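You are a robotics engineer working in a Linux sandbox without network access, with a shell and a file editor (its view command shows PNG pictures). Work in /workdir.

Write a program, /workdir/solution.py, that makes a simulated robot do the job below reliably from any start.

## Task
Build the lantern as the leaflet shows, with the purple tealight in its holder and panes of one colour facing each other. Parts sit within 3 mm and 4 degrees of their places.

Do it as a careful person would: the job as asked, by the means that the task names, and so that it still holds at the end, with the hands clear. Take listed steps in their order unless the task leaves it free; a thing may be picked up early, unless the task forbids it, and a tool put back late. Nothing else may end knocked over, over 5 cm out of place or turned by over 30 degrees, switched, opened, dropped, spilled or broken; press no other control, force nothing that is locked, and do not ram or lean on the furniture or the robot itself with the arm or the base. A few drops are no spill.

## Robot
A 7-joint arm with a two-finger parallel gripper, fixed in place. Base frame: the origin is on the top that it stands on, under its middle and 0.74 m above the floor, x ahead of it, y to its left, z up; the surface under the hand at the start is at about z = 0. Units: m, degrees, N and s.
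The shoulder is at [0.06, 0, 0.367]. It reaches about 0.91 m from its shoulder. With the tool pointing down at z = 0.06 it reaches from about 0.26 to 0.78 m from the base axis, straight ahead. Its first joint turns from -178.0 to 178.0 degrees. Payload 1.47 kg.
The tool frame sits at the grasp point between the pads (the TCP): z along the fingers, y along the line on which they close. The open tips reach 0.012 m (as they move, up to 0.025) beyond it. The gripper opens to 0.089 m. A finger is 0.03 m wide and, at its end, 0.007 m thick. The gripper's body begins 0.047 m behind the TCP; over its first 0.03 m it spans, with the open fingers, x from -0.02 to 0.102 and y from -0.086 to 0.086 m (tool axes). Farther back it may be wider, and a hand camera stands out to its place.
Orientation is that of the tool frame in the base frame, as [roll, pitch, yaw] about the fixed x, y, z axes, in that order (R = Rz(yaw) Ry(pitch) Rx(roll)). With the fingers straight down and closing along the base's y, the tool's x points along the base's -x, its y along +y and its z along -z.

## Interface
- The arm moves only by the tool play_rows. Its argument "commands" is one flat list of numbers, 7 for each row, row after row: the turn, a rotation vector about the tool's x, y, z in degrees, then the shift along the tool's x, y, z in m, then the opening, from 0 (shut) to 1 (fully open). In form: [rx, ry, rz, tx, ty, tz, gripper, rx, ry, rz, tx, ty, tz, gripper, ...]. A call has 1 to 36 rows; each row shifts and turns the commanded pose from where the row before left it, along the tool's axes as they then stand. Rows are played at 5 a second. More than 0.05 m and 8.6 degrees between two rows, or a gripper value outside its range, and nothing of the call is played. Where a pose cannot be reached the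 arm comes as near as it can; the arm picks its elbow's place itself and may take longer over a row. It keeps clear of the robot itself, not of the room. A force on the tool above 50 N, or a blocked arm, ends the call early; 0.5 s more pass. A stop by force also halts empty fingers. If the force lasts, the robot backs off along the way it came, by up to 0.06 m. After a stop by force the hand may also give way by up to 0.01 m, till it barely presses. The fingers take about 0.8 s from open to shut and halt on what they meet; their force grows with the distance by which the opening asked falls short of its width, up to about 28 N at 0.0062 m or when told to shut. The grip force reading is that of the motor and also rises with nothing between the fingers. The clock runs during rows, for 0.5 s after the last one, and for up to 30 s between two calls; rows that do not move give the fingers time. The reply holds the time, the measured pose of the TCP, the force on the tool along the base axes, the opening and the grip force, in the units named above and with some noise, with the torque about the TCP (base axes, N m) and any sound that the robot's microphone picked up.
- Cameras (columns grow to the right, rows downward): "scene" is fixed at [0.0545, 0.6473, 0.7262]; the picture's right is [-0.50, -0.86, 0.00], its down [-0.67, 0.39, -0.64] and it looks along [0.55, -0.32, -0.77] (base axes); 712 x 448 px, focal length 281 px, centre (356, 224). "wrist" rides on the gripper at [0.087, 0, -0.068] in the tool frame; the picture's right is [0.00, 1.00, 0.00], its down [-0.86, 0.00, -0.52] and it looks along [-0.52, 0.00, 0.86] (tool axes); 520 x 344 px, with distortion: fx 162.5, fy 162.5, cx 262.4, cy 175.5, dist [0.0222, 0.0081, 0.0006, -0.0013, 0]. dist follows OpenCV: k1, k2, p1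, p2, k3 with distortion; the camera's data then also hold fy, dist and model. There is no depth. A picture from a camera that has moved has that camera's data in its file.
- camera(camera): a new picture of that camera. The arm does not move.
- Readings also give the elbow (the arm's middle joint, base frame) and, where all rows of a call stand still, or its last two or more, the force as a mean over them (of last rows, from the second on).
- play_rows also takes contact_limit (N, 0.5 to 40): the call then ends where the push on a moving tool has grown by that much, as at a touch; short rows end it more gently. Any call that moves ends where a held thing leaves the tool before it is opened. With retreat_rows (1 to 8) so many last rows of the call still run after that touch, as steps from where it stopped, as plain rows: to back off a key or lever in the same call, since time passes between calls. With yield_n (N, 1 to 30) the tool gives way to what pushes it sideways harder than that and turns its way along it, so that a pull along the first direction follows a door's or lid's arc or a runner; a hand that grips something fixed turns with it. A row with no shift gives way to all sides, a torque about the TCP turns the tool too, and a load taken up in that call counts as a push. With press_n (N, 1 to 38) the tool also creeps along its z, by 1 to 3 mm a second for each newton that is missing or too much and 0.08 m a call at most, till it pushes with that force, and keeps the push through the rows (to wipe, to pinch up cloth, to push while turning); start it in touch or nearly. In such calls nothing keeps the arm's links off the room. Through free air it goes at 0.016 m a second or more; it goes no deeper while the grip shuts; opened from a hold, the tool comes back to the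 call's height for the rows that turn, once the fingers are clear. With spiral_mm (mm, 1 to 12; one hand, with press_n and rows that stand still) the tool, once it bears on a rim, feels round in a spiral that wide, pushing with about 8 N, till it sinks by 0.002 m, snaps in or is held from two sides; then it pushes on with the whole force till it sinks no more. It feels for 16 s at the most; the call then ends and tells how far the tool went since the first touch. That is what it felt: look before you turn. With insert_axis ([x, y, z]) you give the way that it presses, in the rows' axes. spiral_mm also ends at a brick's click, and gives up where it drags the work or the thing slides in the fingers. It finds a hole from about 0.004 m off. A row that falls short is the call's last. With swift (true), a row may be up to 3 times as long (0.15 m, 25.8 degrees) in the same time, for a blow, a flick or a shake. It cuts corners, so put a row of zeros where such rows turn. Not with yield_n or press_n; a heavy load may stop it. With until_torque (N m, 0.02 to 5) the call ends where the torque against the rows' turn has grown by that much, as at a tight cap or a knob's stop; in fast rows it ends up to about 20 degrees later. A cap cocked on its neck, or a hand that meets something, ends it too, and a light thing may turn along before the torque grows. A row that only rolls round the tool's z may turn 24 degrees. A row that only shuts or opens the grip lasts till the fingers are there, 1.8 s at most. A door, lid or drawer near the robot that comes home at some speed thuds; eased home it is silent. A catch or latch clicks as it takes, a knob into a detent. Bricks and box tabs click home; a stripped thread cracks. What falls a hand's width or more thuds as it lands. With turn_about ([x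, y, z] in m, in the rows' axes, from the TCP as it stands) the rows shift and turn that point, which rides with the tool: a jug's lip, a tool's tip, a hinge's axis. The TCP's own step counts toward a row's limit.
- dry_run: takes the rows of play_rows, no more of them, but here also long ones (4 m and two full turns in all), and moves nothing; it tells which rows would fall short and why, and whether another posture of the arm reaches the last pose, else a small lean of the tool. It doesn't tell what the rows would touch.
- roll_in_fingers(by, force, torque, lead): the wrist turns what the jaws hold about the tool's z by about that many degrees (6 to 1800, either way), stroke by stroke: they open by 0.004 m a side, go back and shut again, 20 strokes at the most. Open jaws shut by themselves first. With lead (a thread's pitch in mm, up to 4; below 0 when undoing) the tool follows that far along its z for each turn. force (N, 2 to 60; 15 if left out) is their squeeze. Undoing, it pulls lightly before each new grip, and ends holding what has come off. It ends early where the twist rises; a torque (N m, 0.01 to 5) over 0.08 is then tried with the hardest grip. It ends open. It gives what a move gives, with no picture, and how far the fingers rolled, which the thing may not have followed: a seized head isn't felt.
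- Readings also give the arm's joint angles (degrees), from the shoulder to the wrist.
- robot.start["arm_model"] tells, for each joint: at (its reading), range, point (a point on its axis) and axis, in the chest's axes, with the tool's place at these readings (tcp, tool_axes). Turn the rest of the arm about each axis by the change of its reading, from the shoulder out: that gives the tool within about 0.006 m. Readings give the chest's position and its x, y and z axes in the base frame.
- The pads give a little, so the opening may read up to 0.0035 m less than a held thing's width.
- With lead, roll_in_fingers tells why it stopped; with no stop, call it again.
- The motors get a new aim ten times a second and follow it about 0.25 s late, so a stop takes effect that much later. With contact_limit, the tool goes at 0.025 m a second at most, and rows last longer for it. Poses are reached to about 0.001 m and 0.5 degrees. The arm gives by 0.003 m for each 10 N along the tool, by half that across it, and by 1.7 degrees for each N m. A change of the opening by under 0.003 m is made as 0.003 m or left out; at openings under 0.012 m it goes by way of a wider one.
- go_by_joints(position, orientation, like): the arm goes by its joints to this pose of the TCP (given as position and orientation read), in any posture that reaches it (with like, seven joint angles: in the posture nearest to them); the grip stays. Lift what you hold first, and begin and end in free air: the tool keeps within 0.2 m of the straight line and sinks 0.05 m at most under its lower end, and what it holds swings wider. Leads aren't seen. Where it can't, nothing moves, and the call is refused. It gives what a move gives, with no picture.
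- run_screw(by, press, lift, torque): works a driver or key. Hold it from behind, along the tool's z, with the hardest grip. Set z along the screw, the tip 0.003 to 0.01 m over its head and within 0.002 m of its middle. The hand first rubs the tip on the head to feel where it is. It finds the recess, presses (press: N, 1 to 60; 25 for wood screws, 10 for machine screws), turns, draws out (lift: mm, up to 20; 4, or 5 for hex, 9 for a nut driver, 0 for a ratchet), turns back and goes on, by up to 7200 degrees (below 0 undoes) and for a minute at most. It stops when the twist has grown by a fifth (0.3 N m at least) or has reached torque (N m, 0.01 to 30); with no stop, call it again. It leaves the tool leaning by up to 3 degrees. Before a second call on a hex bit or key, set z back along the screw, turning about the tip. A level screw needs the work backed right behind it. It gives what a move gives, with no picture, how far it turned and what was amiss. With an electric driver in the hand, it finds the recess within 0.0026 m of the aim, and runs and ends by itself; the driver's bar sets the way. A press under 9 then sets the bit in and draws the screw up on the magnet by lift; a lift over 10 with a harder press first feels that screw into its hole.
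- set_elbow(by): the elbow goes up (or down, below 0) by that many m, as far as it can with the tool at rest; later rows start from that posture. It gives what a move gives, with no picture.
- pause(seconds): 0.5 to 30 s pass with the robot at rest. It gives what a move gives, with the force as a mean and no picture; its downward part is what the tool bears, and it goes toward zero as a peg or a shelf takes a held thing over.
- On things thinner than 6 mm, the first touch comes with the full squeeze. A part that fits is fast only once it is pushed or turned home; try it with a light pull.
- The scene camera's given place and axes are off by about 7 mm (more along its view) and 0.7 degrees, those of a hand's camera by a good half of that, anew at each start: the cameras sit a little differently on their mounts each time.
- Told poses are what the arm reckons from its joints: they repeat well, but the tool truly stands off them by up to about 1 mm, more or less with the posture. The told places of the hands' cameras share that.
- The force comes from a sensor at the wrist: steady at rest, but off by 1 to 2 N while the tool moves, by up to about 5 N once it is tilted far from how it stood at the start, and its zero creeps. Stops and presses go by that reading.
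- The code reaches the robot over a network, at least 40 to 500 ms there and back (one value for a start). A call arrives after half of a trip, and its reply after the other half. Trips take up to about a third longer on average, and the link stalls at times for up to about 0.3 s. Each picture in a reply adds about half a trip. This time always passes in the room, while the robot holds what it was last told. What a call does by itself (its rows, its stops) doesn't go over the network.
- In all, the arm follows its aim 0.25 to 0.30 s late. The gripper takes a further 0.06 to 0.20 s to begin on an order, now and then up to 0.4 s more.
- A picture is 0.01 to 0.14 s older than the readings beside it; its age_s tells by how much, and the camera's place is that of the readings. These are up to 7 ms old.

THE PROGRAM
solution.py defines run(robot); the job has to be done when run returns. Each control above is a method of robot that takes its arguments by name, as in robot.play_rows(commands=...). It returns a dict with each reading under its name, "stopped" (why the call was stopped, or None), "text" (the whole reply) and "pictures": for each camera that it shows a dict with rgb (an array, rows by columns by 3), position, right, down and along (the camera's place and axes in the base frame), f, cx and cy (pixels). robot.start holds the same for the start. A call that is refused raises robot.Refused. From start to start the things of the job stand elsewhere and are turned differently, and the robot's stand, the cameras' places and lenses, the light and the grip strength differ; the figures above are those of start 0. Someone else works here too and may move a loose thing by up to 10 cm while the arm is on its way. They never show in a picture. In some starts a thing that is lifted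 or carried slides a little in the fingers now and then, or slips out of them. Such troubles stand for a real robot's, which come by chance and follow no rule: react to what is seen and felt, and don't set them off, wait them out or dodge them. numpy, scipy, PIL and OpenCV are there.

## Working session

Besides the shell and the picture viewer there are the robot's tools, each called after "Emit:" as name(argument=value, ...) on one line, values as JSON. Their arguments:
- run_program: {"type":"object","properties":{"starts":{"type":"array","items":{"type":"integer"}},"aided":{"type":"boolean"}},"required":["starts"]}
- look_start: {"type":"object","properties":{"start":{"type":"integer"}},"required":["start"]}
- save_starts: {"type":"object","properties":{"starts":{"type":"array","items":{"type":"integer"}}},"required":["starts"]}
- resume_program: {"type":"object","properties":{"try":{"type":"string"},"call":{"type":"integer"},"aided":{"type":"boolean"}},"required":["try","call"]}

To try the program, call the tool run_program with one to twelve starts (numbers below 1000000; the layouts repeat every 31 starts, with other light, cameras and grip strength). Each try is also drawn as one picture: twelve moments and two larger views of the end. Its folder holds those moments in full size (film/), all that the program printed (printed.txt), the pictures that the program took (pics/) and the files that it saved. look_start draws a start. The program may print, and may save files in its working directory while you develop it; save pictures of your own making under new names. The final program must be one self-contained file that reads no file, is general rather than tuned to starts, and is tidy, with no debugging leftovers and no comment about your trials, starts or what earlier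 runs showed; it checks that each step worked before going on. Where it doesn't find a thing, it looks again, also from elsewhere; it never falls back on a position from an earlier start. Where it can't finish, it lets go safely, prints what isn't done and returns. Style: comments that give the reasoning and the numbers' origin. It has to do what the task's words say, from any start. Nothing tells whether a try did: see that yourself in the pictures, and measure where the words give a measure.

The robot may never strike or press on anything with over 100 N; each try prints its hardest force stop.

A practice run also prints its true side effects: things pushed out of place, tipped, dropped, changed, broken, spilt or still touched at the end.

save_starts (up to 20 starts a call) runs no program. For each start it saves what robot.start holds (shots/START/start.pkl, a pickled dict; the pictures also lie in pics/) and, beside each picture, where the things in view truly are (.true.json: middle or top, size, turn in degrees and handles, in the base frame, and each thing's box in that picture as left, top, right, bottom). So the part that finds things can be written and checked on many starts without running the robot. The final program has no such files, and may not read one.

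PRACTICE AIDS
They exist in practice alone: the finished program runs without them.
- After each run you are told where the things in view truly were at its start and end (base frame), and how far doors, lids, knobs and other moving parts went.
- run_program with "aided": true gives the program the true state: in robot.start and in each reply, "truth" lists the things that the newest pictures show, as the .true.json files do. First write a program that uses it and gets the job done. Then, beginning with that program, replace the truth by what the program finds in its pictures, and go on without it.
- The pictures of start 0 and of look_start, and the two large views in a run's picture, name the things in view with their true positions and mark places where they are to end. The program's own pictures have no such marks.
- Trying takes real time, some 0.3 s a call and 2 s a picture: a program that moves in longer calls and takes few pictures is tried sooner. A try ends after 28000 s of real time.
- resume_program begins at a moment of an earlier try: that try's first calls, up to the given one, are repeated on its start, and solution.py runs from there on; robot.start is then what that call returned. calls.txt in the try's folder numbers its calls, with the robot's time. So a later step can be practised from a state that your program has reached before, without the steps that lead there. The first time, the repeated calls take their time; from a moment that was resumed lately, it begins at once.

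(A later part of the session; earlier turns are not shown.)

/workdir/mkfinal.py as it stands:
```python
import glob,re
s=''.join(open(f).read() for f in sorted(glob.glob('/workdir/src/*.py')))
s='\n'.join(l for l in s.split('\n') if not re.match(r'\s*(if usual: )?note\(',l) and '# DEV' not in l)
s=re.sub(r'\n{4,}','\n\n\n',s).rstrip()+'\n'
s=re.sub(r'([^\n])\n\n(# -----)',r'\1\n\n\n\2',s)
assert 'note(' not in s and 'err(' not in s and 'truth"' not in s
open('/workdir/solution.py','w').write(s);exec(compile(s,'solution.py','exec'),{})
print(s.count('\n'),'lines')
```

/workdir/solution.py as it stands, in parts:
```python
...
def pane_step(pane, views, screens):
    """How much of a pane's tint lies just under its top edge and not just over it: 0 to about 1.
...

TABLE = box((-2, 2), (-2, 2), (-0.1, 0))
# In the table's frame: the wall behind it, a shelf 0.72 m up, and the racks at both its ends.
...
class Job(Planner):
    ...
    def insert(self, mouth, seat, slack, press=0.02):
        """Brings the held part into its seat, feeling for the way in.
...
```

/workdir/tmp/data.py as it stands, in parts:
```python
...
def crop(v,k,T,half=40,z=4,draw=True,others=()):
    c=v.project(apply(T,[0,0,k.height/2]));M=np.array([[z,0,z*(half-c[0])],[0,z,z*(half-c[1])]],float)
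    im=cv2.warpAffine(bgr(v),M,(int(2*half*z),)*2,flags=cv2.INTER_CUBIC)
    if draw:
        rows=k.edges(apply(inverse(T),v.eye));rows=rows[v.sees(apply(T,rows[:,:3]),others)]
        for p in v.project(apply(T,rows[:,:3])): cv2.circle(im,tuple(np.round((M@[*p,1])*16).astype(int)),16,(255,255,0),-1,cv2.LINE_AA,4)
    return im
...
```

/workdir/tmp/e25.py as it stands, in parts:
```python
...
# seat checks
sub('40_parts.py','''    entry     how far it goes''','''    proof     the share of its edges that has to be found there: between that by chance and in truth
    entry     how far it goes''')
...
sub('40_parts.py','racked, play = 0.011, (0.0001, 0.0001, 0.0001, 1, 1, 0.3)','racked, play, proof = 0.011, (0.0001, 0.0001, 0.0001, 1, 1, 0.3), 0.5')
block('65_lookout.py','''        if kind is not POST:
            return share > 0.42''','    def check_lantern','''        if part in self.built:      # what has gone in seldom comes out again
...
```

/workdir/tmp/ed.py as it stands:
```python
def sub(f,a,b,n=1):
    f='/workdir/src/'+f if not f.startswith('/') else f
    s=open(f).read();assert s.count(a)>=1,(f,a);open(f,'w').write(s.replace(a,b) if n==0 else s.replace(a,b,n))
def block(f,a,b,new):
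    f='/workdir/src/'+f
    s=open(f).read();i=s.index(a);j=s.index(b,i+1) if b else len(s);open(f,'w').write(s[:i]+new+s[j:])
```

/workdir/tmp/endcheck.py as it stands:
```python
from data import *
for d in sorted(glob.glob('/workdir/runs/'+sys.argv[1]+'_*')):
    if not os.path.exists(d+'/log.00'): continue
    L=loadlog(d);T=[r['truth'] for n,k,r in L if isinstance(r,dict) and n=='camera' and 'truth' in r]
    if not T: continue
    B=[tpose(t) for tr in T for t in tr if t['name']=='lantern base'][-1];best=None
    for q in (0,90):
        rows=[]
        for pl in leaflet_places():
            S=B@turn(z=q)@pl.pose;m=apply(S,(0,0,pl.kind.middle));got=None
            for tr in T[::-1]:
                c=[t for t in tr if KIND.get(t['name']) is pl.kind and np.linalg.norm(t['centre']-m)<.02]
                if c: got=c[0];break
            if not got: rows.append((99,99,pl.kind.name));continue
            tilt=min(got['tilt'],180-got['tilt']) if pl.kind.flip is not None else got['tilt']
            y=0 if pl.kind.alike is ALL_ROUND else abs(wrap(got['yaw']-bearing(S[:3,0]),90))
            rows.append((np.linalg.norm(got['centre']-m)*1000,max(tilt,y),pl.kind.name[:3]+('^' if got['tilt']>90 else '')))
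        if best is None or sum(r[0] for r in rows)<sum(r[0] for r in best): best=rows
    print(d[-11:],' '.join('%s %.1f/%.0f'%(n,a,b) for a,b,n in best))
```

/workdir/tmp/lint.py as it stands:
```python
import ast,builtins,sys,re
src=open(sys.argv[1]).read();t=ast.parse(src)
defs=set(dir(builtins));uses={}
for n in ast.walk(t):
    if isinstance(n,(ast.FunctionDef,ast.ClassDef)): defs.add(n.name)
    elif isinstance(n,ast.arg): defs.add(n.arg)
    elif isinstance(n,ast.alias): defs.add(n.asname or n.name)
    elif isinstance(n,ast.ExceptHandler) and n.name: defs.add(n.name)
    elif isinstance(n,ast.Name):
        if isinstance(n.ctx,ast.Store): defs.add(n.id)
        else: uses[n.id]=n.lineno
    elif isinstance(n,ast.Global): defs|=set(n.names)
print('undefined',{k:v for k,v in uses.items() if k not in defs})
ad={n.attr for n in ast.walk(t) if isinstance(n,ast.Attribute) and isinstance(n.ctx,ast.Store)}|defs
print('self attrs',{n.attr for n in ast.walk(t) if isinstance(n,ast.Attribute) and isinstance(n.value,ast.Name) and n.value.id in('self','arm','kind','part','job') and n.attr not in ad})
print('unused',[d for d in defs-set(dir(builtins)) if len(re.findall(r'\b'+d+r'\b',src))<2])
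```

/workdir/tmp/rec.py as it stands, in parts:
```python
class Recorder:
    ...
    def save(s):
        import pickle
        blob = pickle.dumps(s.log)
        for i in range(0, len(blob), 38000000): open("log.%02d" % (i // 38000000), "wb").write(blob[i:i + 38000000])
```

```bash
cd /workdir/tmp; python endcheck.py 042
```

```text
42_start132 hol 0.0/0 tea 1.1/0 pos 0.3/0 pos 0.7/0 pos 1.2/0 pos 0.7/0 ora 1.0/1 ora 1.5/0 gre 1.5/0 gre 0.9/0 top 1.1/0 cap 1.4/0
42_start133 hol 0.0/0 tea 1.1/0 pos 0.5/0 pos 1.5/0 pos 0.7/0 pos 0.5/0 ora 1.5/1 ora 0.8/1 gre 1.3/1 gre 0.6/1 top 0.5/0 cap 1.0/0
42_start134 hol 1.0/0 tea 1.1/0 pos 0.5/0 pos 0.5/0 pos 0.7/0 pos 0.7/0 ora 0.8/0 ora 0.6/0 gre 1.2/0 gre 1.2/0 top 0.5/0 cap 1.0/0
42_start135 hol 0.0/0 tea 1.1/0 pos 1.0/0 pos 1.0/0 pos 0.4/1 pos 0.4/0 ora 0.6/0 ora 1.4/0 gre 1.3/0 gre 1.2/1 top 1.5/1 cap 0.0/0
42_start136 hol 1.0/0 tea 1.1/0 pos 0.6/0 pos 0.6/0 pos 0.8/0 pos 0.6/0 ora 1.2/0 ora 1.3/0 gre 0.8/0 gre 1.5/1 top 1.1/0 cap 1.0/0
42_start137 hol 0.0/0 tea 0.5/0 pos 0.8/0 pos 0.8/0 pos 0.2/0 pos 1.2/0 ora 1.4/0 ora 1.3/0 gre 1.0/0 gre 0.5/1 top 1.5/0 cap 0.0/0
42_start138 hol 0.0/0 tea 0.5/0 pos 0.9/0 pos 0.7/1 pos 0.7/0 pos 0.7/0 ora 2.0/0 ora 1.2/1 gre 0.6/0 gre 1.2/0 top 0.5/0 cap 0.0/0
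42_start139 hol 1.0/0 tea 1.1/0 pos 1.2/0 pos 0.2/0 pos 0.2/0 pos 0.9/0 ora 1.1/0 ora 1.4/1 gre 1.2/0 gre 2.2/1 top 1.1/0 cap 1.0/0
```

```bash
cd /workdir && python mkfinal.py && python tmp/lint.py solution.py; awk 'length>110' solution.py; wc -l solution.py; grep -n "note(\|DEV\|truth\|open(\|REC\b" solution.py; sed -n 1,372p solution.py
```

```text
2105 lines
undefined {}
self attrs set()
unused []
            return pane_step(part, views, screens) > 0.35      # a pane reads 0.5 or more, an empty place up to 0.2
2105 solution.py
621:    proof     the share of its edges that has to be found there: between that by chance and in truth
"""Builds the tealight lantern in the leaflet's order: holder, tealight, posts, panes, frame, cap.

The hand's camera first looks over the table, and the parts are found by their colours. Each part
is then measured from close by, by fitting its edges in three pictures, which is good to about
1 mm. It is taken with a grip that also suits its seat, lowered until it touches, and looked at in
its place before the next one is begun. After any setback the hand is freed, the table is looked
over anew, and the work goes on from what is seen.
"""

import copy
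import functools
import itertools
from collections import namedtuple
from operator import itemgetter

import cv2
import numpy as np
from scipy import ndimage
from scipy.spatial.transform import Rotation

MM = 0.001
by_cost = itemgetter(0)     # options are tuples that begin with their cost
by_share = itemgetter(1)    # a fit is a pose and the share of its edges that were found


class Trouble(Exception):
    """A step did not work; the message says what was seen or felt."""


# --------------------------------------------------------------------------
# Poses (4 x 4 matrices, metres and degrees) and boxes
# --------------------------------------------------------------------------

def shift(x=0.0, y=0.0, z=0.0):
    T = np.eye(4)
    T[:3, 3] = x, y, z
    return T


def turn(x=0.0, y=0.0, z=0.0):
    """The turn given by a rotation vector in degrees."""
    T = np.eye(4)
    T[:3, :3] = cv2.Rodrigues(np.radians(np.array([x, y, z], float)))[0]
    return T


def nudge(v):
    """A shift v[:3] and a turn v[3:] as one pose."""
    return shift(*v[:3]) @ turn(*v[3:6])


def inverse(T):
    return np.linalg.inv(T)


def apply(T, points):
    return np.asarray(points) @ T[:3, :3].T + T[:3, 3]


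def rotvec(T):
    return Rotation.from_matrix(T[:3, :3]).as_rotvec(degrees=True)


def wrap(angle, period=360.0):
    return (angle + period / 2) % period - period / 2


def unit(angle):
    return np.array([np.cos(np.radians(angle)), np.sin(np.radians(angle)), 0.0])


def bearing(v):
    return np.degrees(np.arctan2(v[1], v[0]))


def lean(T):
    """The angle between a pose's z axis and the vertical."""
    return np.degrees(np.arccos(np.clip(T[2, 2], -1, 1)))


def steepness(v):
    """The sine of a direction's angle over the xy plane."""
    return v[2] / np.linalg.norm(v)


def distance(A, B):
    return np.linalg.norm(A[:3, 3] - B[:3, 3])


def between(A, B, share):
    """The pose that lies this share of the way from A to B."""
    step = shift(*(share * (B - A)[:3, 3]))
    return step @ A @ turn(*(share * rotvec(inverse(A) @ B)))


def steps(A, B, step):
    """Poses from A to B, at most `step` and 6 degrees apart; the last one is B."""
    angle = np.linalg.norm(rotvec(inverse(A) @ B))
    count = int(max(distance(A, B) / step, angle / 6)) + 1
    return [between(A, B, (i + 1) / count) for i in range(count)]


def lattice(x, y, z):
    return np.stack(np.meshgrid(x, y, z, indexing="ij"), -1).reshape(-1, 3)


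def hand_down(heading, pitch=0.0):
    """Fingers down with the camera toward `heading`; pitch swings them toward the camera."""
    return turn(z=heading) @ turn(x=180) @ turn(y=pitch)


def box(x, y, z):
    """A box from its spans, as the matrix that maps the cube [-1, 1] onto it."""
    spans = np.array([x, y, z], float)
    return shift(*spans.mean(1)) @ np.diag([*np.ptp(spans, axis=1) / 2, 1.0])


def disc(radius, z):
    """Four boxes that together make the octagon round a disc."""
    side = radius * np.tan(np.pi / 8)
    return [turn(z=a) @ box((-radius, radius), (-side, side), z) for a in (0, 45, 90, 135)]


def clearance(boxes_a, boxes_b):
    """The least gap between two sets of boxes (separating axes; below 0 they overlap)."""
    A, B = np.asarray(boxes_a).reshape(-1, 4, 4), np.asarray(boxes_b).reshape(-1, 4, 4)
    apart = B[None, :, :3, 3] - A[:, None, :3, 3]
    reach = np.abs(A[:, None, :3, :3]).sum(3) + np.abs(B[None, :, :3, :3]).sum(3)
    i, j = np.nonzero((np.abs(apart) - reach).max(2) < 0.03)
    if len(i) == 0:
        return 0.03
    a, b = A[i, :3, :3].transpose(0, 2, 1), B[j, :3, :3].transpose(0, 2, 1)
    axes = np.concatenate([a, b, np.cross(a[:, :, None], b[:, None]).reshape(-1, 9, 3)], 1)
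    lengths = np.linalg.norm(axes, axis=2)
    axes = axes / lengths[..., None].clip(1e-12)
    width = np.abs(axes @ np.concatenate([a, b], 1).transpose(0, 2, 1)).sum(2)
    gaps = np.abs(axes @ apart[i, j][:, :, None])[..., 0] - width
    gaps[lengths < 1e-12] = -1      # parallel edges give no axis
    return min(0.03, gaps.max(1).min())


def corners(boxes):
    return np.vstack([apply(b, lattice((-1, 1), (-1, 1), (-1, 1))) for b in boxes])


def outside(points, boxes):
    """How far each point is outside the nearest of the boxes (below 0 inside)."""
    return np.min([((np.abs(apply(inverse(b), points)) - 1) * np.linalg.norm(b[:3, :3], axis=0)).max(1)
                   for b in boxes], 0)


def hidden(eye, points, boxes):
    """Which of the points lie behind one of the boxes, seen from `eye`."""
    if len(boxes) == 0:
        return np.zeros(len(points), bool)
    M = np.linalg.inv(np.asarray(boxes))
    start = (M[:, :3, :3] @ eye + M[:, :3, 3])[:, None]
    ray = (points - eye) @ M[:, :3, :3].transpose(0, 2, 1) + 1e-12
    t0, t1 = (-1 - start) / ray, (1 - start) / ray
    enter, leave = np.minimum(t0, t1).max(2), np.maximum(t0, t1).min(2)
    return ((enter < leave) & (enter > 0) & (enter < 0.985)).any(0)


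# --------------------------------------------------------------------------
# The robot
# --------------------------------------------------------------------------

FULL_GAP, FINGER_WIDTH = 0.089, 0.03

# The plate that carries the arm and the scene camera's pole, measured in the scene pictures.
PEDESTAL = [box((-0.145, 0.14), (-0.142, 0.22), (0.062, 0.102)),
            box((-0.01, 0.13), (-0.07, 0.07), (0.1, 0.45)),
            box((-0.15, -0.07), (0.12, 0.2), (0.1, 0.9))]


def fingertip(gap):
    """How far the tips reach beyond the TCP: they swing on 55 mm links, from 12 to 25 mm."""
    sideways = 0.0355 - (FULL_GAP - gap) / 2
    return np.sqrt(0.055 ** 2 - sideways ** 2) - 0.030


def hand_boxes(gap):
    """The hand's outline in the tool frame, from its data sheet and from side views of it."""
    tip, inner = fingertip(gap), gap / 2
    knuckle = 0.088 - 0.4 * (FULL_GAP - gap)
    finger = [box((-0.0155, 0.0155), (inner, inner + 0.007), (tip - 0.015, tip)),
              box((-0.017, 0.017), (inner, inner + 0.015), (tip - 0.067, tip - 0.015)),
              shift(0, inner + 0.015, tip - 0.044) @ turn(x=-35)           # the link flares out
              @ box((-0.018, 0.018), (0, 0.038), (-0.018, 0)),
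              box((-0.018, 0.018), (inner, knuckle), (-0.095, tip - 0.065))]
    return np.array(finger + [turn(z=180) @ b for b in finger] + [
        box((-0.024, 0.024), (-0.053, 0.053), (-0.08, -0.047)),      # body, front
        box((-0.034, 0.034), (-0.053, 0.053), (-0.13, -0.08)),       # body, back
        box((-0.04, 0.04), (-0.055, 0.055), (-0.3, -0.13)),          # flange and wrist
        box((-0.056, -0.03), (-0.017, 0.017), (-0.135, -0.078)),     # block behind the body
        box((0.03, 0.108), (-0.025, 0.025), (-0.135, -0.052))])      # camera and its strut


class Kinematics:
    """Joint angles for a tool pose, so that a move is known to be possible before it starts."""

    def __init__(self, start):
        model = start["arm_model"]
        self.at = np.array(model["at"])
        self.points = np.array(model["point"]) + start["chest position"]
        self.axes = np.array(model["axis"])
        self.limits = np.array(model["range"])
        self.tool = shift(*(np.array(model["tcp"]) + start["chest position"]))
        self.tool[:3, :3] = Rotation.from_matrix(np.transpose(model["tool_axes"])).as_matrix()
        self.shoulder = self.points[0]
        self.limits += 6.0, -6.0
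        # The elbow is straight at 23 degrees, where the arm follows its rows badly; it has to
        # fold almost to its stop for things beside the pedestal.
        self.limits[3] = 44.0, self.limits[3, 1] + 4.0
        self.limits[1, 0] = -50.0       # farther back, the elbow nears the pole behind the arm
        self.limits[5, 0] = -64.0       # from about -75 on, the hand meets the forearm

    def azimuth(self, point):
        return bearing(np.asarray(point) - self.shoulder)

    def forward(self, joints):
        """The tool's pose, a point on each joint's axis, and these axes."""
        turns = Rotation.from_rotvec(self.axes * np.radians(joints - self.at)[:, None]).as_matrix()
        R, p, points, axes = np.eye(3), np.zeros(3), [], []
        for point, axis, step in zip(self.points, self.axes, turns):
            points.append(R @ point + p)
            axes.append(R @ axis)
            R = R @ step
            p = points[-1] - R @ point
        T = shift(*p)
        T[:3, :3] = R
        return T @ self.tool, np.array(points), np.array(axes)

    def forearm(self, joints):
        """A box round the forearm and the wrist's motor, which lie along the fifth joint's axis."""
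        _, points, axes = self.forward(joints)
        T = shift(*points[5])
        T[:3, :3] = np.column_stack([axes[5], np.cross(axes[4], axes[5]), axes[4]])
        return T @ box((-0.06, 0.06), (-0.045, 0.045), (-0.25, 0.045))

    def solve(self, T, seed=None):
        """Joint angles with the elbow up that keep clear of their limits, or None."""
        if seed is None:
            azimuth = self.azimuth(T[:3, 3] - 0.25 * T[:3, 2])
            seed = [azimuth, 10, 0, 115, 0, 55, wrap(azimuth - bearing(T[:3, 1]) - 90)]
        joints = np.array(seed, float)
        upright = np.array([0, 0, 1, 0, 1, 0, 0])     # joints 3 and 5 swing the elbow sideways
        for n in range(40):
            now, points, axes = self.forward(joints)
            twist = cv2.Rodrigues(T[:3, :3] @ now[:3, :3].T)[0][:, 0]
            error = np.r_[T[:3, 3] - now[:3, 3], 0.3 * twist]
            if np.linalg.norm(error) < 3e-4:
                break
            J = np.vstack([np.cross(axes, now[:3, 3] - points).T, 0.3 * axes.T])
            pseudo = J.T @ np.linalg.inv(J @ J.T + 1e-4 * np.eye(6))
            wish = -0.5 * upright * np.radians(joints) * (n < 8)
            step = np.degrees(pseudo @ (error - J @ wish) + wish)
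            joints += step * min(1.0, 25 / (np.abs(step).max() + 1e-9))
        else:
            return None
        joints[6] = wrap(joints[6])
        inside = (joints > self.limits[:, 0]).all() and (joints < self.limits[:, 1]).all()
        return joints if inside and abs(joints[2]) < 70 and abs(joints[4]) < 100 else None


class Arm:
    """Moves to absolute poses, by way of the robot's relative rows."""

    def __init__(self, robot):
        self.robot = robot
        self.kinematics = Kinematics(robot.start)
        self.reading = robot.start
        self.aim = self.pose
        self.opening = 1.0

    @property
    def pose(self):
        T = shift(*self.reading["position"])
        T[:3, :3] = Rotation.from_euler("xyz", self.reading["orientation"], degrees=True).as_matrix()
        return T

    @property
    def gap(self):
        return self.reading["finger_gap"]

    @property
    def joints(self):
        return np.array(self.reading["joint angles"])

    @property
    def load(self):
        """The force and the torque on the tool."""
        return np.r_[self.reading["force"], self.reading["wrist_torque"]]

    def follow(self, poses, **options):
        """Plays one row for each pose. Returns why the robot stopped, or None."""
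        rows = []
        for before, after in zip([self.aim] + poses, poses):
            step = inverse(before) @ after
            rows.append([*rotvec(step), *step[:3, 3], self.opening])
        for first in range(0, len(rows), 36):
            commands = [float(v) for row in rows[first:first + 36] for v in row]
            self.reading = self.robot.play_rows(commands=commands, **options)
            self.aim = poses[min(first + 36, len(rows)) - 1]
            stopped = self.reading["stopped"]
            # Guarded rows fall short without a word; under their guards the arm gives by 3 mm at most.
            short = "contact_limit" in options and distance(self.pose, self.aim) > 0.008
            if not stopped and (short or "out of reach" in self.reading["text"]):
                stopped = "out of reach"
            if stopped:
                self.aim = self.pose
                return stopped
        return None

    def line(self, T, step=0.02, **options):
        return self.follow(steps(self.aim, T, step), **options)

    def swing(self, T, first, last, hop_size):
        """Goes to T along the straight line between two sets of joint angles.

        It goes in hops so short that the robot has no other way than the one that was checked.
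        Rows may have left the arm in another posture; then it takes the first one in place.
        """
        hops = int(np.max(np.abs(last - first) / (1, 1, 1, 1, 1, 1, 2.7)) / hop_size) + 1
        for hop in range(int(np.abs(first - self.joints).max() < 20), hops + 1):
            like = first + (last - first) * hop / hops
            goal = T if hop == hops else self.kinematics.forward(like)[0]
            angles = Rotation.from_matrix(goal[:3, :3]).as_euler("xyz", degrees=True)
            try:
                self.reading = self.robot.go_by_joints(
                    position=goal[:3, 3].tolist(), orientation=angles.tolist(), like=like.tolist())
                stopped = self.reading["stopped"]
                self.aim = self.pose if stopped else goal
            except self.robot.Refused:      # by its joints it keeps farther off the pedestal
                stopped = self.line(goal)
            if stopped:
                return stopped
        return None

    def stand_up(self):
        """Leaves the start posture, which may have the wrist at its stop and the elbow aside."""
        self.line(shift(z=0.35 - self.aim[2, 3]) @ self.aim)
        self.line(self.aim @ turn(z=-self.joints[6] / 2))
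        if abs(self.joints[2]) > 15:
            self.reading = self.robot.set_elbow(by=0.3)
            self.aim = self.pose

    def settle(self, T, point=(0, 0, 0), tolerance=0.35 * MM):
        """Nudges the tool until the readings put `point` of its frame over its place at T.

        The joints stick and then jump by about 0.5 mm, so only half of the error is taken out
        at a time.
        """
        for _ in range(8):
            error = apply(self.pose, point) - apply(T, point)
            if np.linalg.norm(error[:2]) < tolerance and abs(error[2]) < 2 * tolerance:
                break
            self.aim = between(T, self.pose, 0.5)
            self.line(T, step=0.004)

    def grip(self, gap):
        self.opening = float(np.clip(gap / FULL_GAP, 0, 1))
        return self.follow([self.aim] * 2)


# --------------------------------------------------------------------------
# Pictures, and fitting a part's edges to them
# --------------------------------------------------------------------------

def camera_pose(picture):
    T = shift(*picture["position"])
    axes = np.column_stack([picture["right"], picture["down"], picture["along"]])
```

```bash
cd /workdir && python - <<'E'
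import sys;sys.path.insert(0,'tmp')
from ed import *
sub('65_lookout.py','''            return pane_step(part, views, screens) > 0.35      # a pane reads 0.5 or more, an empty place up to 0.2
''','''            # A pane shows half of its tint or more; the panes round an empty place, up to a fifth.
            return pane_step(part, views, screens) > 0.35
''')
sub('40_parts.py','between that by chance and in truth','more than are found by chance')
E
python mkfinal.py && python tmp/lint.py solution.py; awk 'length>110' solution.py; python - <<'E'
import tokenize,io
s=open('/workdir/solution.py').read()
a=s[:s.index('def camera_pose')].count('\n');b=s[:s.index('TABLE = box')].count('\n')
for t in tokenize.generate_tokens(io.StringIO(s).readline):
    if a<t.start[0]<b and (t.type==tokenize.COMMENT and '-----' not in t.string or t.type==tokenize.STRING and t.string.startswith('"""')): print(' '.join(t.string.split()))
E
```

```text
2106 lines
undefined {}
self attrs set()
unused []
"""A picture, where it was taken from, and the boxes of the hand that stood in it."""
# shared by all views of one camera
"""A picture without distortion that is 0 on the hand and on the boxes, and else 1."""
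"""The same camera with the hand at another pose, to tell what it would see from there."""
# beyond the corners the lens model folds back
"""Which points are in the picture and behind neither the hand nor the boxes."""
"""Points on the edges of a box that show from `eye`: rows of [point, tangent, outward]. `outward` points off the box along its outline, and is zero on a crease between two faces. """
"""Points on a circle, all of it or its half toward (side 1) or away from (side -1) `eye`."""
"""Looks across each model edge, `reach` pixels either way, for the edge in the picture. Returns the pixels found, the directions looked along, and a weight (0 where none is). `tone` is a mix of red, green and blue that is higher on the part than beside it. """
# Grain gives steps of about 3 grey levels a pixel; a real edge has 5 or more.
"""A few Gauss-Newton steps with Cauchy weights, and a pull toward x = 0 by `spread`."""
"""The points on a part's edges that a view shows."""
# How many pixels to look for an edge, round by round. A pixel is 1.2 mm in a close look.
"""Fits a part's pose to its edges in the views; returns it and the share of edges found. `spread` tells how far the guess may be off along and about the axes of `pivot` (m and degrees; the part's middle if left out); `screens` are boxes that may hide it. With `mount_spread`, the error of the camera's told place is fitted too, and kept. """
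# The kit. Sizes were measured in close-ups; each part's origin is the middle of its underside.
# the posts stand this far from the lantern's middle, both ways
# the other way, the camera meets the table at 35 degrees
# The tool's pose in a part's frame, what the jaws close on, their gap going in, and a cost.
"""Grips with the jaws along y of each place, and the fingers' lowest corner level with it. The more the hand is pitched, the nearer that corner comes to the place, so that the pads cover the part as far down as they do with an upright hand. """
"""Places `depth` behind the middle plane of a lying part, for a hand that faces either way."""
"""The grips with which a part stays 3 mm clear of the hand's body and its inner links."""
"""What is known of one sort of thing. boxes its outline, for finding it and for keeping clear of it material its colour; `tone` is a mix of red, green and blue that is higher on it than round it tilts the angles about its x at which it may lie; `yaws` and `levels` give the rest spread how far a pose found by colour may be off, along and about its own axes alike the turns about its z that leave it the same; `flip` does so end over end footing the piece of rack that holds it while it stands, with its foot at the height `racked` play how far it may sit off its place in the lantern, along and about its own axes proof the share of its edges that has to be found there: more than are found by chance entry how far it goes into its seat from the first touch slack how far short of its seat it may stop and yet be in, since it can slide in the fingers push the force in N at which lowering it ends lift how far it is raised before it is carried off drops the heights over its seat from which it may be let go stands the tilts at which it may be set down to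 be gripped anew """
"""The pose, turned over if it has the same outline that way and the views show it so."""
"""A turn about its middle."""
"""Its pose with its middle over the origin and its lowest corner at z = 0."""
"""A card that faces its own -y and leans back on a stand."""
# it stands on 4 mm feet
"""The room that the whole lantern takes, to aim the camera at."""
"""A round part. Upside down, it is stood on its rim first, and turned on from there."""
"""Its outline: the far half of the end that shows, and the near half of one that doesn't."""
"""The underside is even to about 20 %; the hollow has shades twice as dark as others."""
"""The wax if it shows. The tin is a mirror, so it may be lighter or darker than the table."""
"""The wax has about 30 % more blue than green, the tin none."""
"""Its grooves face its own -x and -y."""
# it takes some force to slide down the socket's chamfer
# From above; the same with the pads' edges only, where it leans on another post; and crosswise.
"""Taken by its faces, or by its long edges where it has fallen flat."""
# held by its edges, it has to slide the last of its way
"""Wider than the jaws, so it is taken by a wall, with one finger in its round hole."""
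# it may lie partly under the pedestal's plate
# The finger has to be in the middle of the hole, or it wedges the frame askew. On its board
# the frame lies on 7 mm rails, so the tips can pass its underside.
"""Taken by its knob. Fallen onto that, it is taken by its rim and tipped back onto its plug."""
# this push also presses the frame home
# the knob or the dome hides the rest
# The fingertips stay 1 mm above the rim of the recess that each disc goes into.
"""One thing, where it was last seen, and its place in the lantern once it has been given one."""
"""Its pose, and the one end over end if that leaves it the same."""
"""Lays it exactly on the table or a board, if it is seen to lie there within 2.5 mm."""
"""Every part's place in the base's frame, in the leaflet's order."""
"""A held part's boxes in the tool's frame."""
"""The boxes that hide what is behind them; panes are seen through."""
"""Turns a post's pose by quarters so that its -x and -y are the faces with the dark stripe. Also returns how clear that is: the stripe's depth on the less clear pair of faces. """
# One of two opposite faces has a groove; it reads 30 to 60 % darker, a plain face 0 %.
# Finding things by their colours
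# measured in the scene pictures
"""log(red / green), log(blue / green) and log(green): light and shade change only the last."""
"""The table's pale green is the least red of the bright colours under the hand."""
"""The table top's pose: x points away from the robot and y along the table."""
# Other colours count little against it, since things stand on the table too.
# The middle and the spread of each material's tints, less the table's in the same picture.
# it shows every shade of grey, and the wax
"""A picture of how likely each pixel is to show a material."""
"""Points in a part, weighted up, and points in a shell round it, weighted down."""
# none above, if its level is known
"""How much of a pane's tint lies just under its top edge and not just over it: 0 to about 1. In the lantern the posts hide a pane's sides. Brown wood or another pane behind it takes the step away, so the clearest view counts. """
# clear of the edge's thickness and of the blur
"""The space over the table: for each cell, the share of views that show a material there."""
# the extra view makes cells that few views see count less
"""The sum of one picture for each view, each cast along its rays through the cells."""
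"""Parts at this tilt with much of their colour inside and little round them, best first."""
"""Fits a candidate to its edges and returns the share found. Colour tells least about the height, and about which side of a board is the longer one. """
# A flat thing looks much the same anywhere along the line of sight.
"""Up to `count` parts of a kind that don't run into the known ones or each other."""
# The base and the holder have hollows for other parts to sit in.
# Parts in plain view rate 0.12 or more. Pine passes for a fallen pane at up to 0.06.
"""A 48 mm grid on the table, and how far each point is inside its bare parts (below 0 outside)."""
# Moving and looking among the things on the table
```

```bash
cd /workdir && md5sum solution.py && cp solution.py tmp/final_v1.py && python -c "import solution"
```

```text
1aba7e150e53cfb27a1aa282f1a9f892  solution.py
```

Emit:
run_program(starts=[16,17,18,19,20], aided=false)

```text
start 16: the program ran to its end; ended at 1073 s after 666 calls; force stops 0; side effects: none; picture: runs/043_start16/film.png
truly, at the start (base frame, m): lantern base middle [0.394, 0.095, 0.013], turned -152.0 degrees; corner post middle [0.777, 0.233, 0.076], turned 45.0 degrees; orange pane middle [0.415, -0.119, 0.062], turned -45.0 degrees; corner post middle [0.739, 0.195, 0.076], turned 135.0 degrees; green pane middle [0.339, -0.195, 0.062], turned -45.0 degrees; corner post middle [0.701, 0.156, 0.076], turned 45.0 degrees; orange pane middle [0.377, -0.157, 0.062], turned -45.0 degrees; corner post middle [0.662, 0.118, 0.076], turned 135.0 degrees; green pane middle [0.301, -0.234, 0.062], turned -45.0 degrees; candle holder middle [0.573, 0.162, 0.015], turned 160.0 degrees; purple tealight middle [0.618, 0.227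, 0.017], turned -72.0 degrees; top frame middle [0.268, -0.09, 0.022], turned -135.0 degrees; chimney cap middle [0.69, 0.388, 0.028], turned 74.0 degrees
truly, at the end (base frame, m): lantern base middle [0.394, 0.095, 0.013], turned -152.0 degrees; corner post middle [0.332, 0.114, 0.075], turned -62.0 degrees; orange pane middle [0.416, 0.054, 0.079], turned 28.0 degrees; corner post middle [0.413, 0.157, 0.075], turned -152.0 degrees; green pane middle [0.353, 0.073, 0.079], turned -62.0 degrees; corner post middle [0.375, 0.032, 0.075], turned 28.0 degrees; orange pane middle [0.373, 0.136, 0.079], turned 28.0 degrees; corner post middle [0.457, 0.076, 0.075], turned 118.0 degrees; top frame middle [0.395, 0.095, 0.137], turned -62.0 degrees; chimney cap middle [0.394, 0.096, 0.158], turned 73.0 degrees; pane board middle [0.306, -0.127, 0.014], turned -135.0 degrees; lantern leaflet middle [0.681, -0.122, 0.133], turned -134.0 degrees
The lantern is built.

start 17: the program ran to its end; ended at 1106 s after 628 calls; force stops 0; side effects: none; picture: runs/043_start17/film.png
truly, at the start (base frame, m): lantern base middle [0.438, 0.104, 0.013], turned 16.0 degrees; corner post middle [0.784, 0.236, 0.076], turned 45.0 degrees; orange pane middle [0.393, -0.106, 0.062], turned -42.0 degrees; corner post middle [0.745, 0.198, 0.076], turned 135.0 degrees; green pane middle [0.321, -0.186, 0.062], turned -42.0 degrees; corner post middle [0.707, 0.16, 0.076], turned 45.0 degrees; orange pane middle [0.357, -0.146, 0.062], turned -42.0 degrees; corner post middle [0.669, 0.121, 0.076], turned 135.0 degrees; green pane middle [0.285, -0.226, 0.062], turned -42.0 degrees; candle holder middle [0.583, 0.212, 0.016], turned -47.0 degrees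; purple tealight middle [0.72, 0.239, 0.017], turned -132.0 degrees; top frame middle [0.245, -0.085, 0.022], turned -132.0 degrees; chimney cap middle [0.659, 0.348, 0.032], turned -130.0 degrees; lantern leaflet middle [0.701, -0.102, 0.133], turned -135.0 degrees; pane board middle [0.284, -0.119, 0.014], turned -132.0 degrees
truly, at the end (base frame, m): lantern base middle [0.438, 0.104, 0.013], turned 16.0 degrees; corner post middle [0.381, 0.136, 0.075], turned -74.0 degrees; corner post middle [0.47, 0.161, 0.075], turned -164.0 degrees; corner post middle [0.407, 0.047, 0.075], turned 16.0 degrees; orange pane middle [0.426, 0.149, 0.079], turned 16.0 degrees; corner post middle [0.495, 0.073, 0.075], turned 106.0 degrees; green pane middle [0.394, 0.091, 0.079], turned -74.0 degrees; top frame middle [0.439, 0.105, 0.137], turned -74.0 degrees; chimney cap middle [0.439, 0.104, 0.158], turned -144.0 degrees; post board middle [0.66, 0.245, 0.013], turned -135.0 degrees; pane board middle [0.284, -0.119, 0.014], turned -132.0 degrees
The lantern is built.

start 18: the program ran to its end; ended at 967 s after 623 calls; force stops 0; side effects: none; picture: runs/043_start18/film.png
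truly, at the start (base frame, m): lantern base middle [0.385, 0.065, 0.013], turned -101.0 degrees; corner post middle [0.757, 0.211, 0.076], turned 43.0 degrees; orange pane middle [0.361, -0.154, 0.062], turned -48.0 degrees; corner post middle [0.718, 0.174, 0.076], turned 133.0 degrees; green pane middle [0.28, -0.226, 0.062], turned -48.0 degrees; corner post middle [0.679, 0.136, 0.076], turned 43.0 degrees; orange pane middle [0.321, -0.19, 0.062], turned -48.0 degrees; corner post middle [0.639, 0.099, 0.076], turned 133.0 degrees; green pane middle [0.24, -0.262, 0.062], turned -48.0 degrees; candle holder middle [0.535, 0.235, 0.016], turned 43.0 degrees; purple tealight middle [0.621, 0.156, 0.017], turned -180.0 degrees; top frame middle [0.217, -0.116, 0.022], turned -138.0 degrees; chimney cap middle [0.682, 0.24, 0.032], turned -49.0 degrees
truly, at the end (base frame, m): lantern base middle [0.385, 0.065, 0.013], turned -101.0 degrees; corner post middle [0.349, 0.12, 0.075], turned -101.0 degrees; orange pane middle [0.377, 0.02, 0.079], turned -11.0 degrees; corner post middle [0.439, 0.102, 0.075], turned 168.0 degrees; green pane middle [0.34, 0.075, 0.079], turned 79.0 degrees; corner post middle [0.331, 0.03, 0.075], turned -11.0 degrees; orange pane middle [0.395, 0.111, 0.079], turned -11.0 degrees; corner post middle [0.421, 0.011, 0.075], turned 79.0 degrees; top frame middle [0.385, 0.065, 0.137], turned 169.0 degrees; chimney cap middle [0.385, 0.065, 0.158], turned -46.0 degrees; lantern leaflet middle [0.62, -0.145, 0.133], turned -136.0 degrees; pane board middle [0.252, -0.155, 0.014], turned -138.0 degrees
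The lantern is built.

start 19: the program ran to its end; ended at 927 s after 579 calls; force stops 0; side effects: none; picture: runs/043_start19/film.png
truly, at the start (base frame, m): lantern base middle [0.445, 0.048, 0.013], turned 29.0 degrees; corner post middle [0.748, 0.201, 0.076], turned 45.0 degrees; orange pane middle [0.374, -0.15, 0.062], turned -48.0 degrees; corner post middle [0.71, 0.162, 0.076], turned 135.0 degrees; green pane middle [0.293, -0.222, 0.062], turned -48.0 degrees; corner post middle [0.672, 0.124, 0.076], turned 45.0 degrees; orange pane middle [0.334, -0.186, 0.062], turned -48.0 degrees; corner post middle [0.634, 0.086, 0.076], turned 135.0 degrees; green pane middle [0.253, -0.258, 0.062], turned -48.0 degrees; candle holder middle [0.487, 0.194, 0.016], turned -133.0 degrees; purple tealight middle [0.557, 0.11, 0.014], turned -152.0 degrees; top frame middle [0.23, -0.113, 0.022], turned -138.0 degrees; chimney cap middle [0.614, 0.206, 0.032], turned 103.0 degrees; post board middle [0.626, 0.208, 0.013], turned -135.0 degrees; lantern leaflet middle [0.632, -0.184, 0.133], turned -135.0 degrees; pane board middle [0.265, -0.152, 0.014], turned -138.0 degrees
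truly, at the end (base frame, m): lantern base middle [0.445, 0.048, 0.013], turned 29.0 degrees; corner post middle [0.383, 0.066, 0.075], turned -61.0 degrees; orange pane middle [0.423, 0.088, 0.079], turned 29.0 degrees; corner post middle [0.463, 0.11, 0.075], turned -151.0 degrees; green pane middle [0.405, 0.025, 0.079], turned -61.0 degrees; corner post middle [0.427, -0.015, 0.075], turned 29.0 degrees; corner post middle [0.508, 0.03, 0.075], turned 119.0 degrees; top frame middle [0.446, 0.049, 0.137], turned -61.0 degrees; chimney cap middle [0.446, 0.048, 0.158], turned 102.0 degrees; lantern leaflet middle [0.632, -0.184, 0.133], turned -135.0 degrees; pane board middle [0.264, -0.152, 0.014], turned -139.0 degrees; post board middle [0.626, 0.208, 0.013], turned -135.0 degrees
The lantern is built.

start 20: the program ran to its end; ended at 1292 s after 696 calls; force stops 0; side effects: none; picture: runs/043_start20/film.png
truly, at the start (base frame, m): lantern base middle [0.422, 0.125, 0.013], turned 85.0 degrees; corner post middle [0.795, 0.232, 0.076], turned 44.0 degrees; orange pane middle [0.399, -0.102, 0.062], turned -56.0 degrees; corner post middle [0.756, 0.194, 0.076], turned 134.0 degrees; green pane middle [0.31, -0.163, 0.062], turned -56.0 degrees; corner post middle [0.717, 0.157, 0.076], turned 44.0 degrees; orange pane middle [0.354, -0.132, 0.062], turned -56.0 degrees; corner post middle [0.678, 0.12, 0.076], turned 134.0 degrees; green pane middle [0.265, -0.193, 0.062], turned -56.0 degrees; candle holder middle [0.573, 0.254, 0.016], turned 44.0 degrees; purple tealight middle [0.616, 0.181, 0.017], turned 55.0 degrees; top frame middle [0.261, -0.046, 0.022], turned -146.0 degrees; chimney cap middle [0.661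, 0.328, 0.032], turned 161.0 degrees
truly, at the end (base frame, m): lantern base middle [0.422, 0.125, 0.013], turned 85.0 degrees; corner post middle [0.381, 0.175, 0.075], turned -95.0 degrees; corner post middle [0.473, 0.167, 0.075], turned 175.0 degrees; green pane middle [0.377, 0.13, 0.079], turned 85.0 degrees; corner post middle [0.373, 0.083, 0.075], turned -5.0 degrees; orange pane middle [0.427, 0.171, 0.079], turned -5.0 degrees; corner post middle [0.465, 0.075, 0.075], turned 85.0 degrees; top frame middle [0.424, 0.126, 0.137], turned -95.0 degrees; chimney cap middle [0.424, 0.126, 0.158], turned 156.0 degrees; pane board middle [0.291, -0.089, 0.014], turned -145.0 degrees; post board middle [0.673, 0.242, 0.013], turned -136.0 degrees
Setback: the base is no longer seen where it was.
The lantern is built.
```

```bash
cd /workdir && cat > tmp/endsheet.py <<'E'
import sys,glob
from PIL import Image,ImageDraw
D=sorted(glob.glob('/workdir/runs/%s_*'%sys.argv[1]))
W=Image.new('RGB',(300*len(D),300*3))
for i,d in enumerate(D):
    P=sorted(glob.glob(d+'/pics/*_wrist.png'),key=lambda p:int(p.split('/')[-1].split('_')[0]))[-3:]
    for j,p in enumerate(P):
        m=Image.open(p).crop((150,30,380,260)).resize((300,300),Image.LANCZOS);ImageDraw.Draw(m).text((4,4),d[-7:],fill='red');W.paste(m,(300*i,300*j))
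W.save('/workdir/tmp/v.png')
E
python tmp/endsheet.py 043
```

```text
(no output)
```

View /workdir/tmp/v.png

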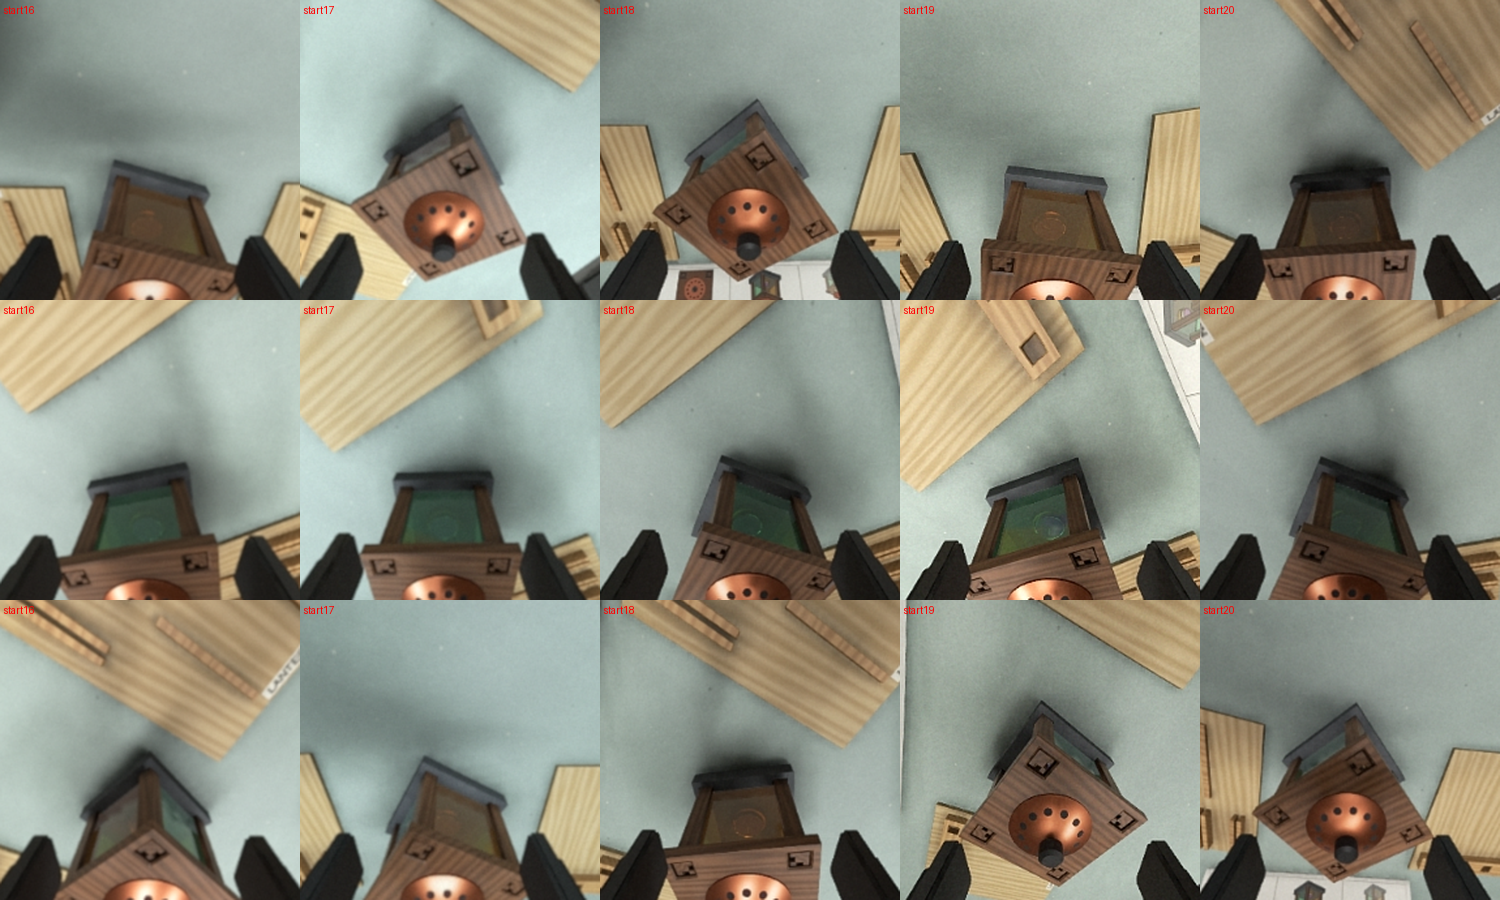

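```bash
cd /workdir && sed -i 's/\[-3:\]/[-19:-16]/; s/(150,30,380,260)/(150,100,380,330)/' tmp/endsheet.py && python tmp/endsheet.py 043
```

```text
(no output)
```

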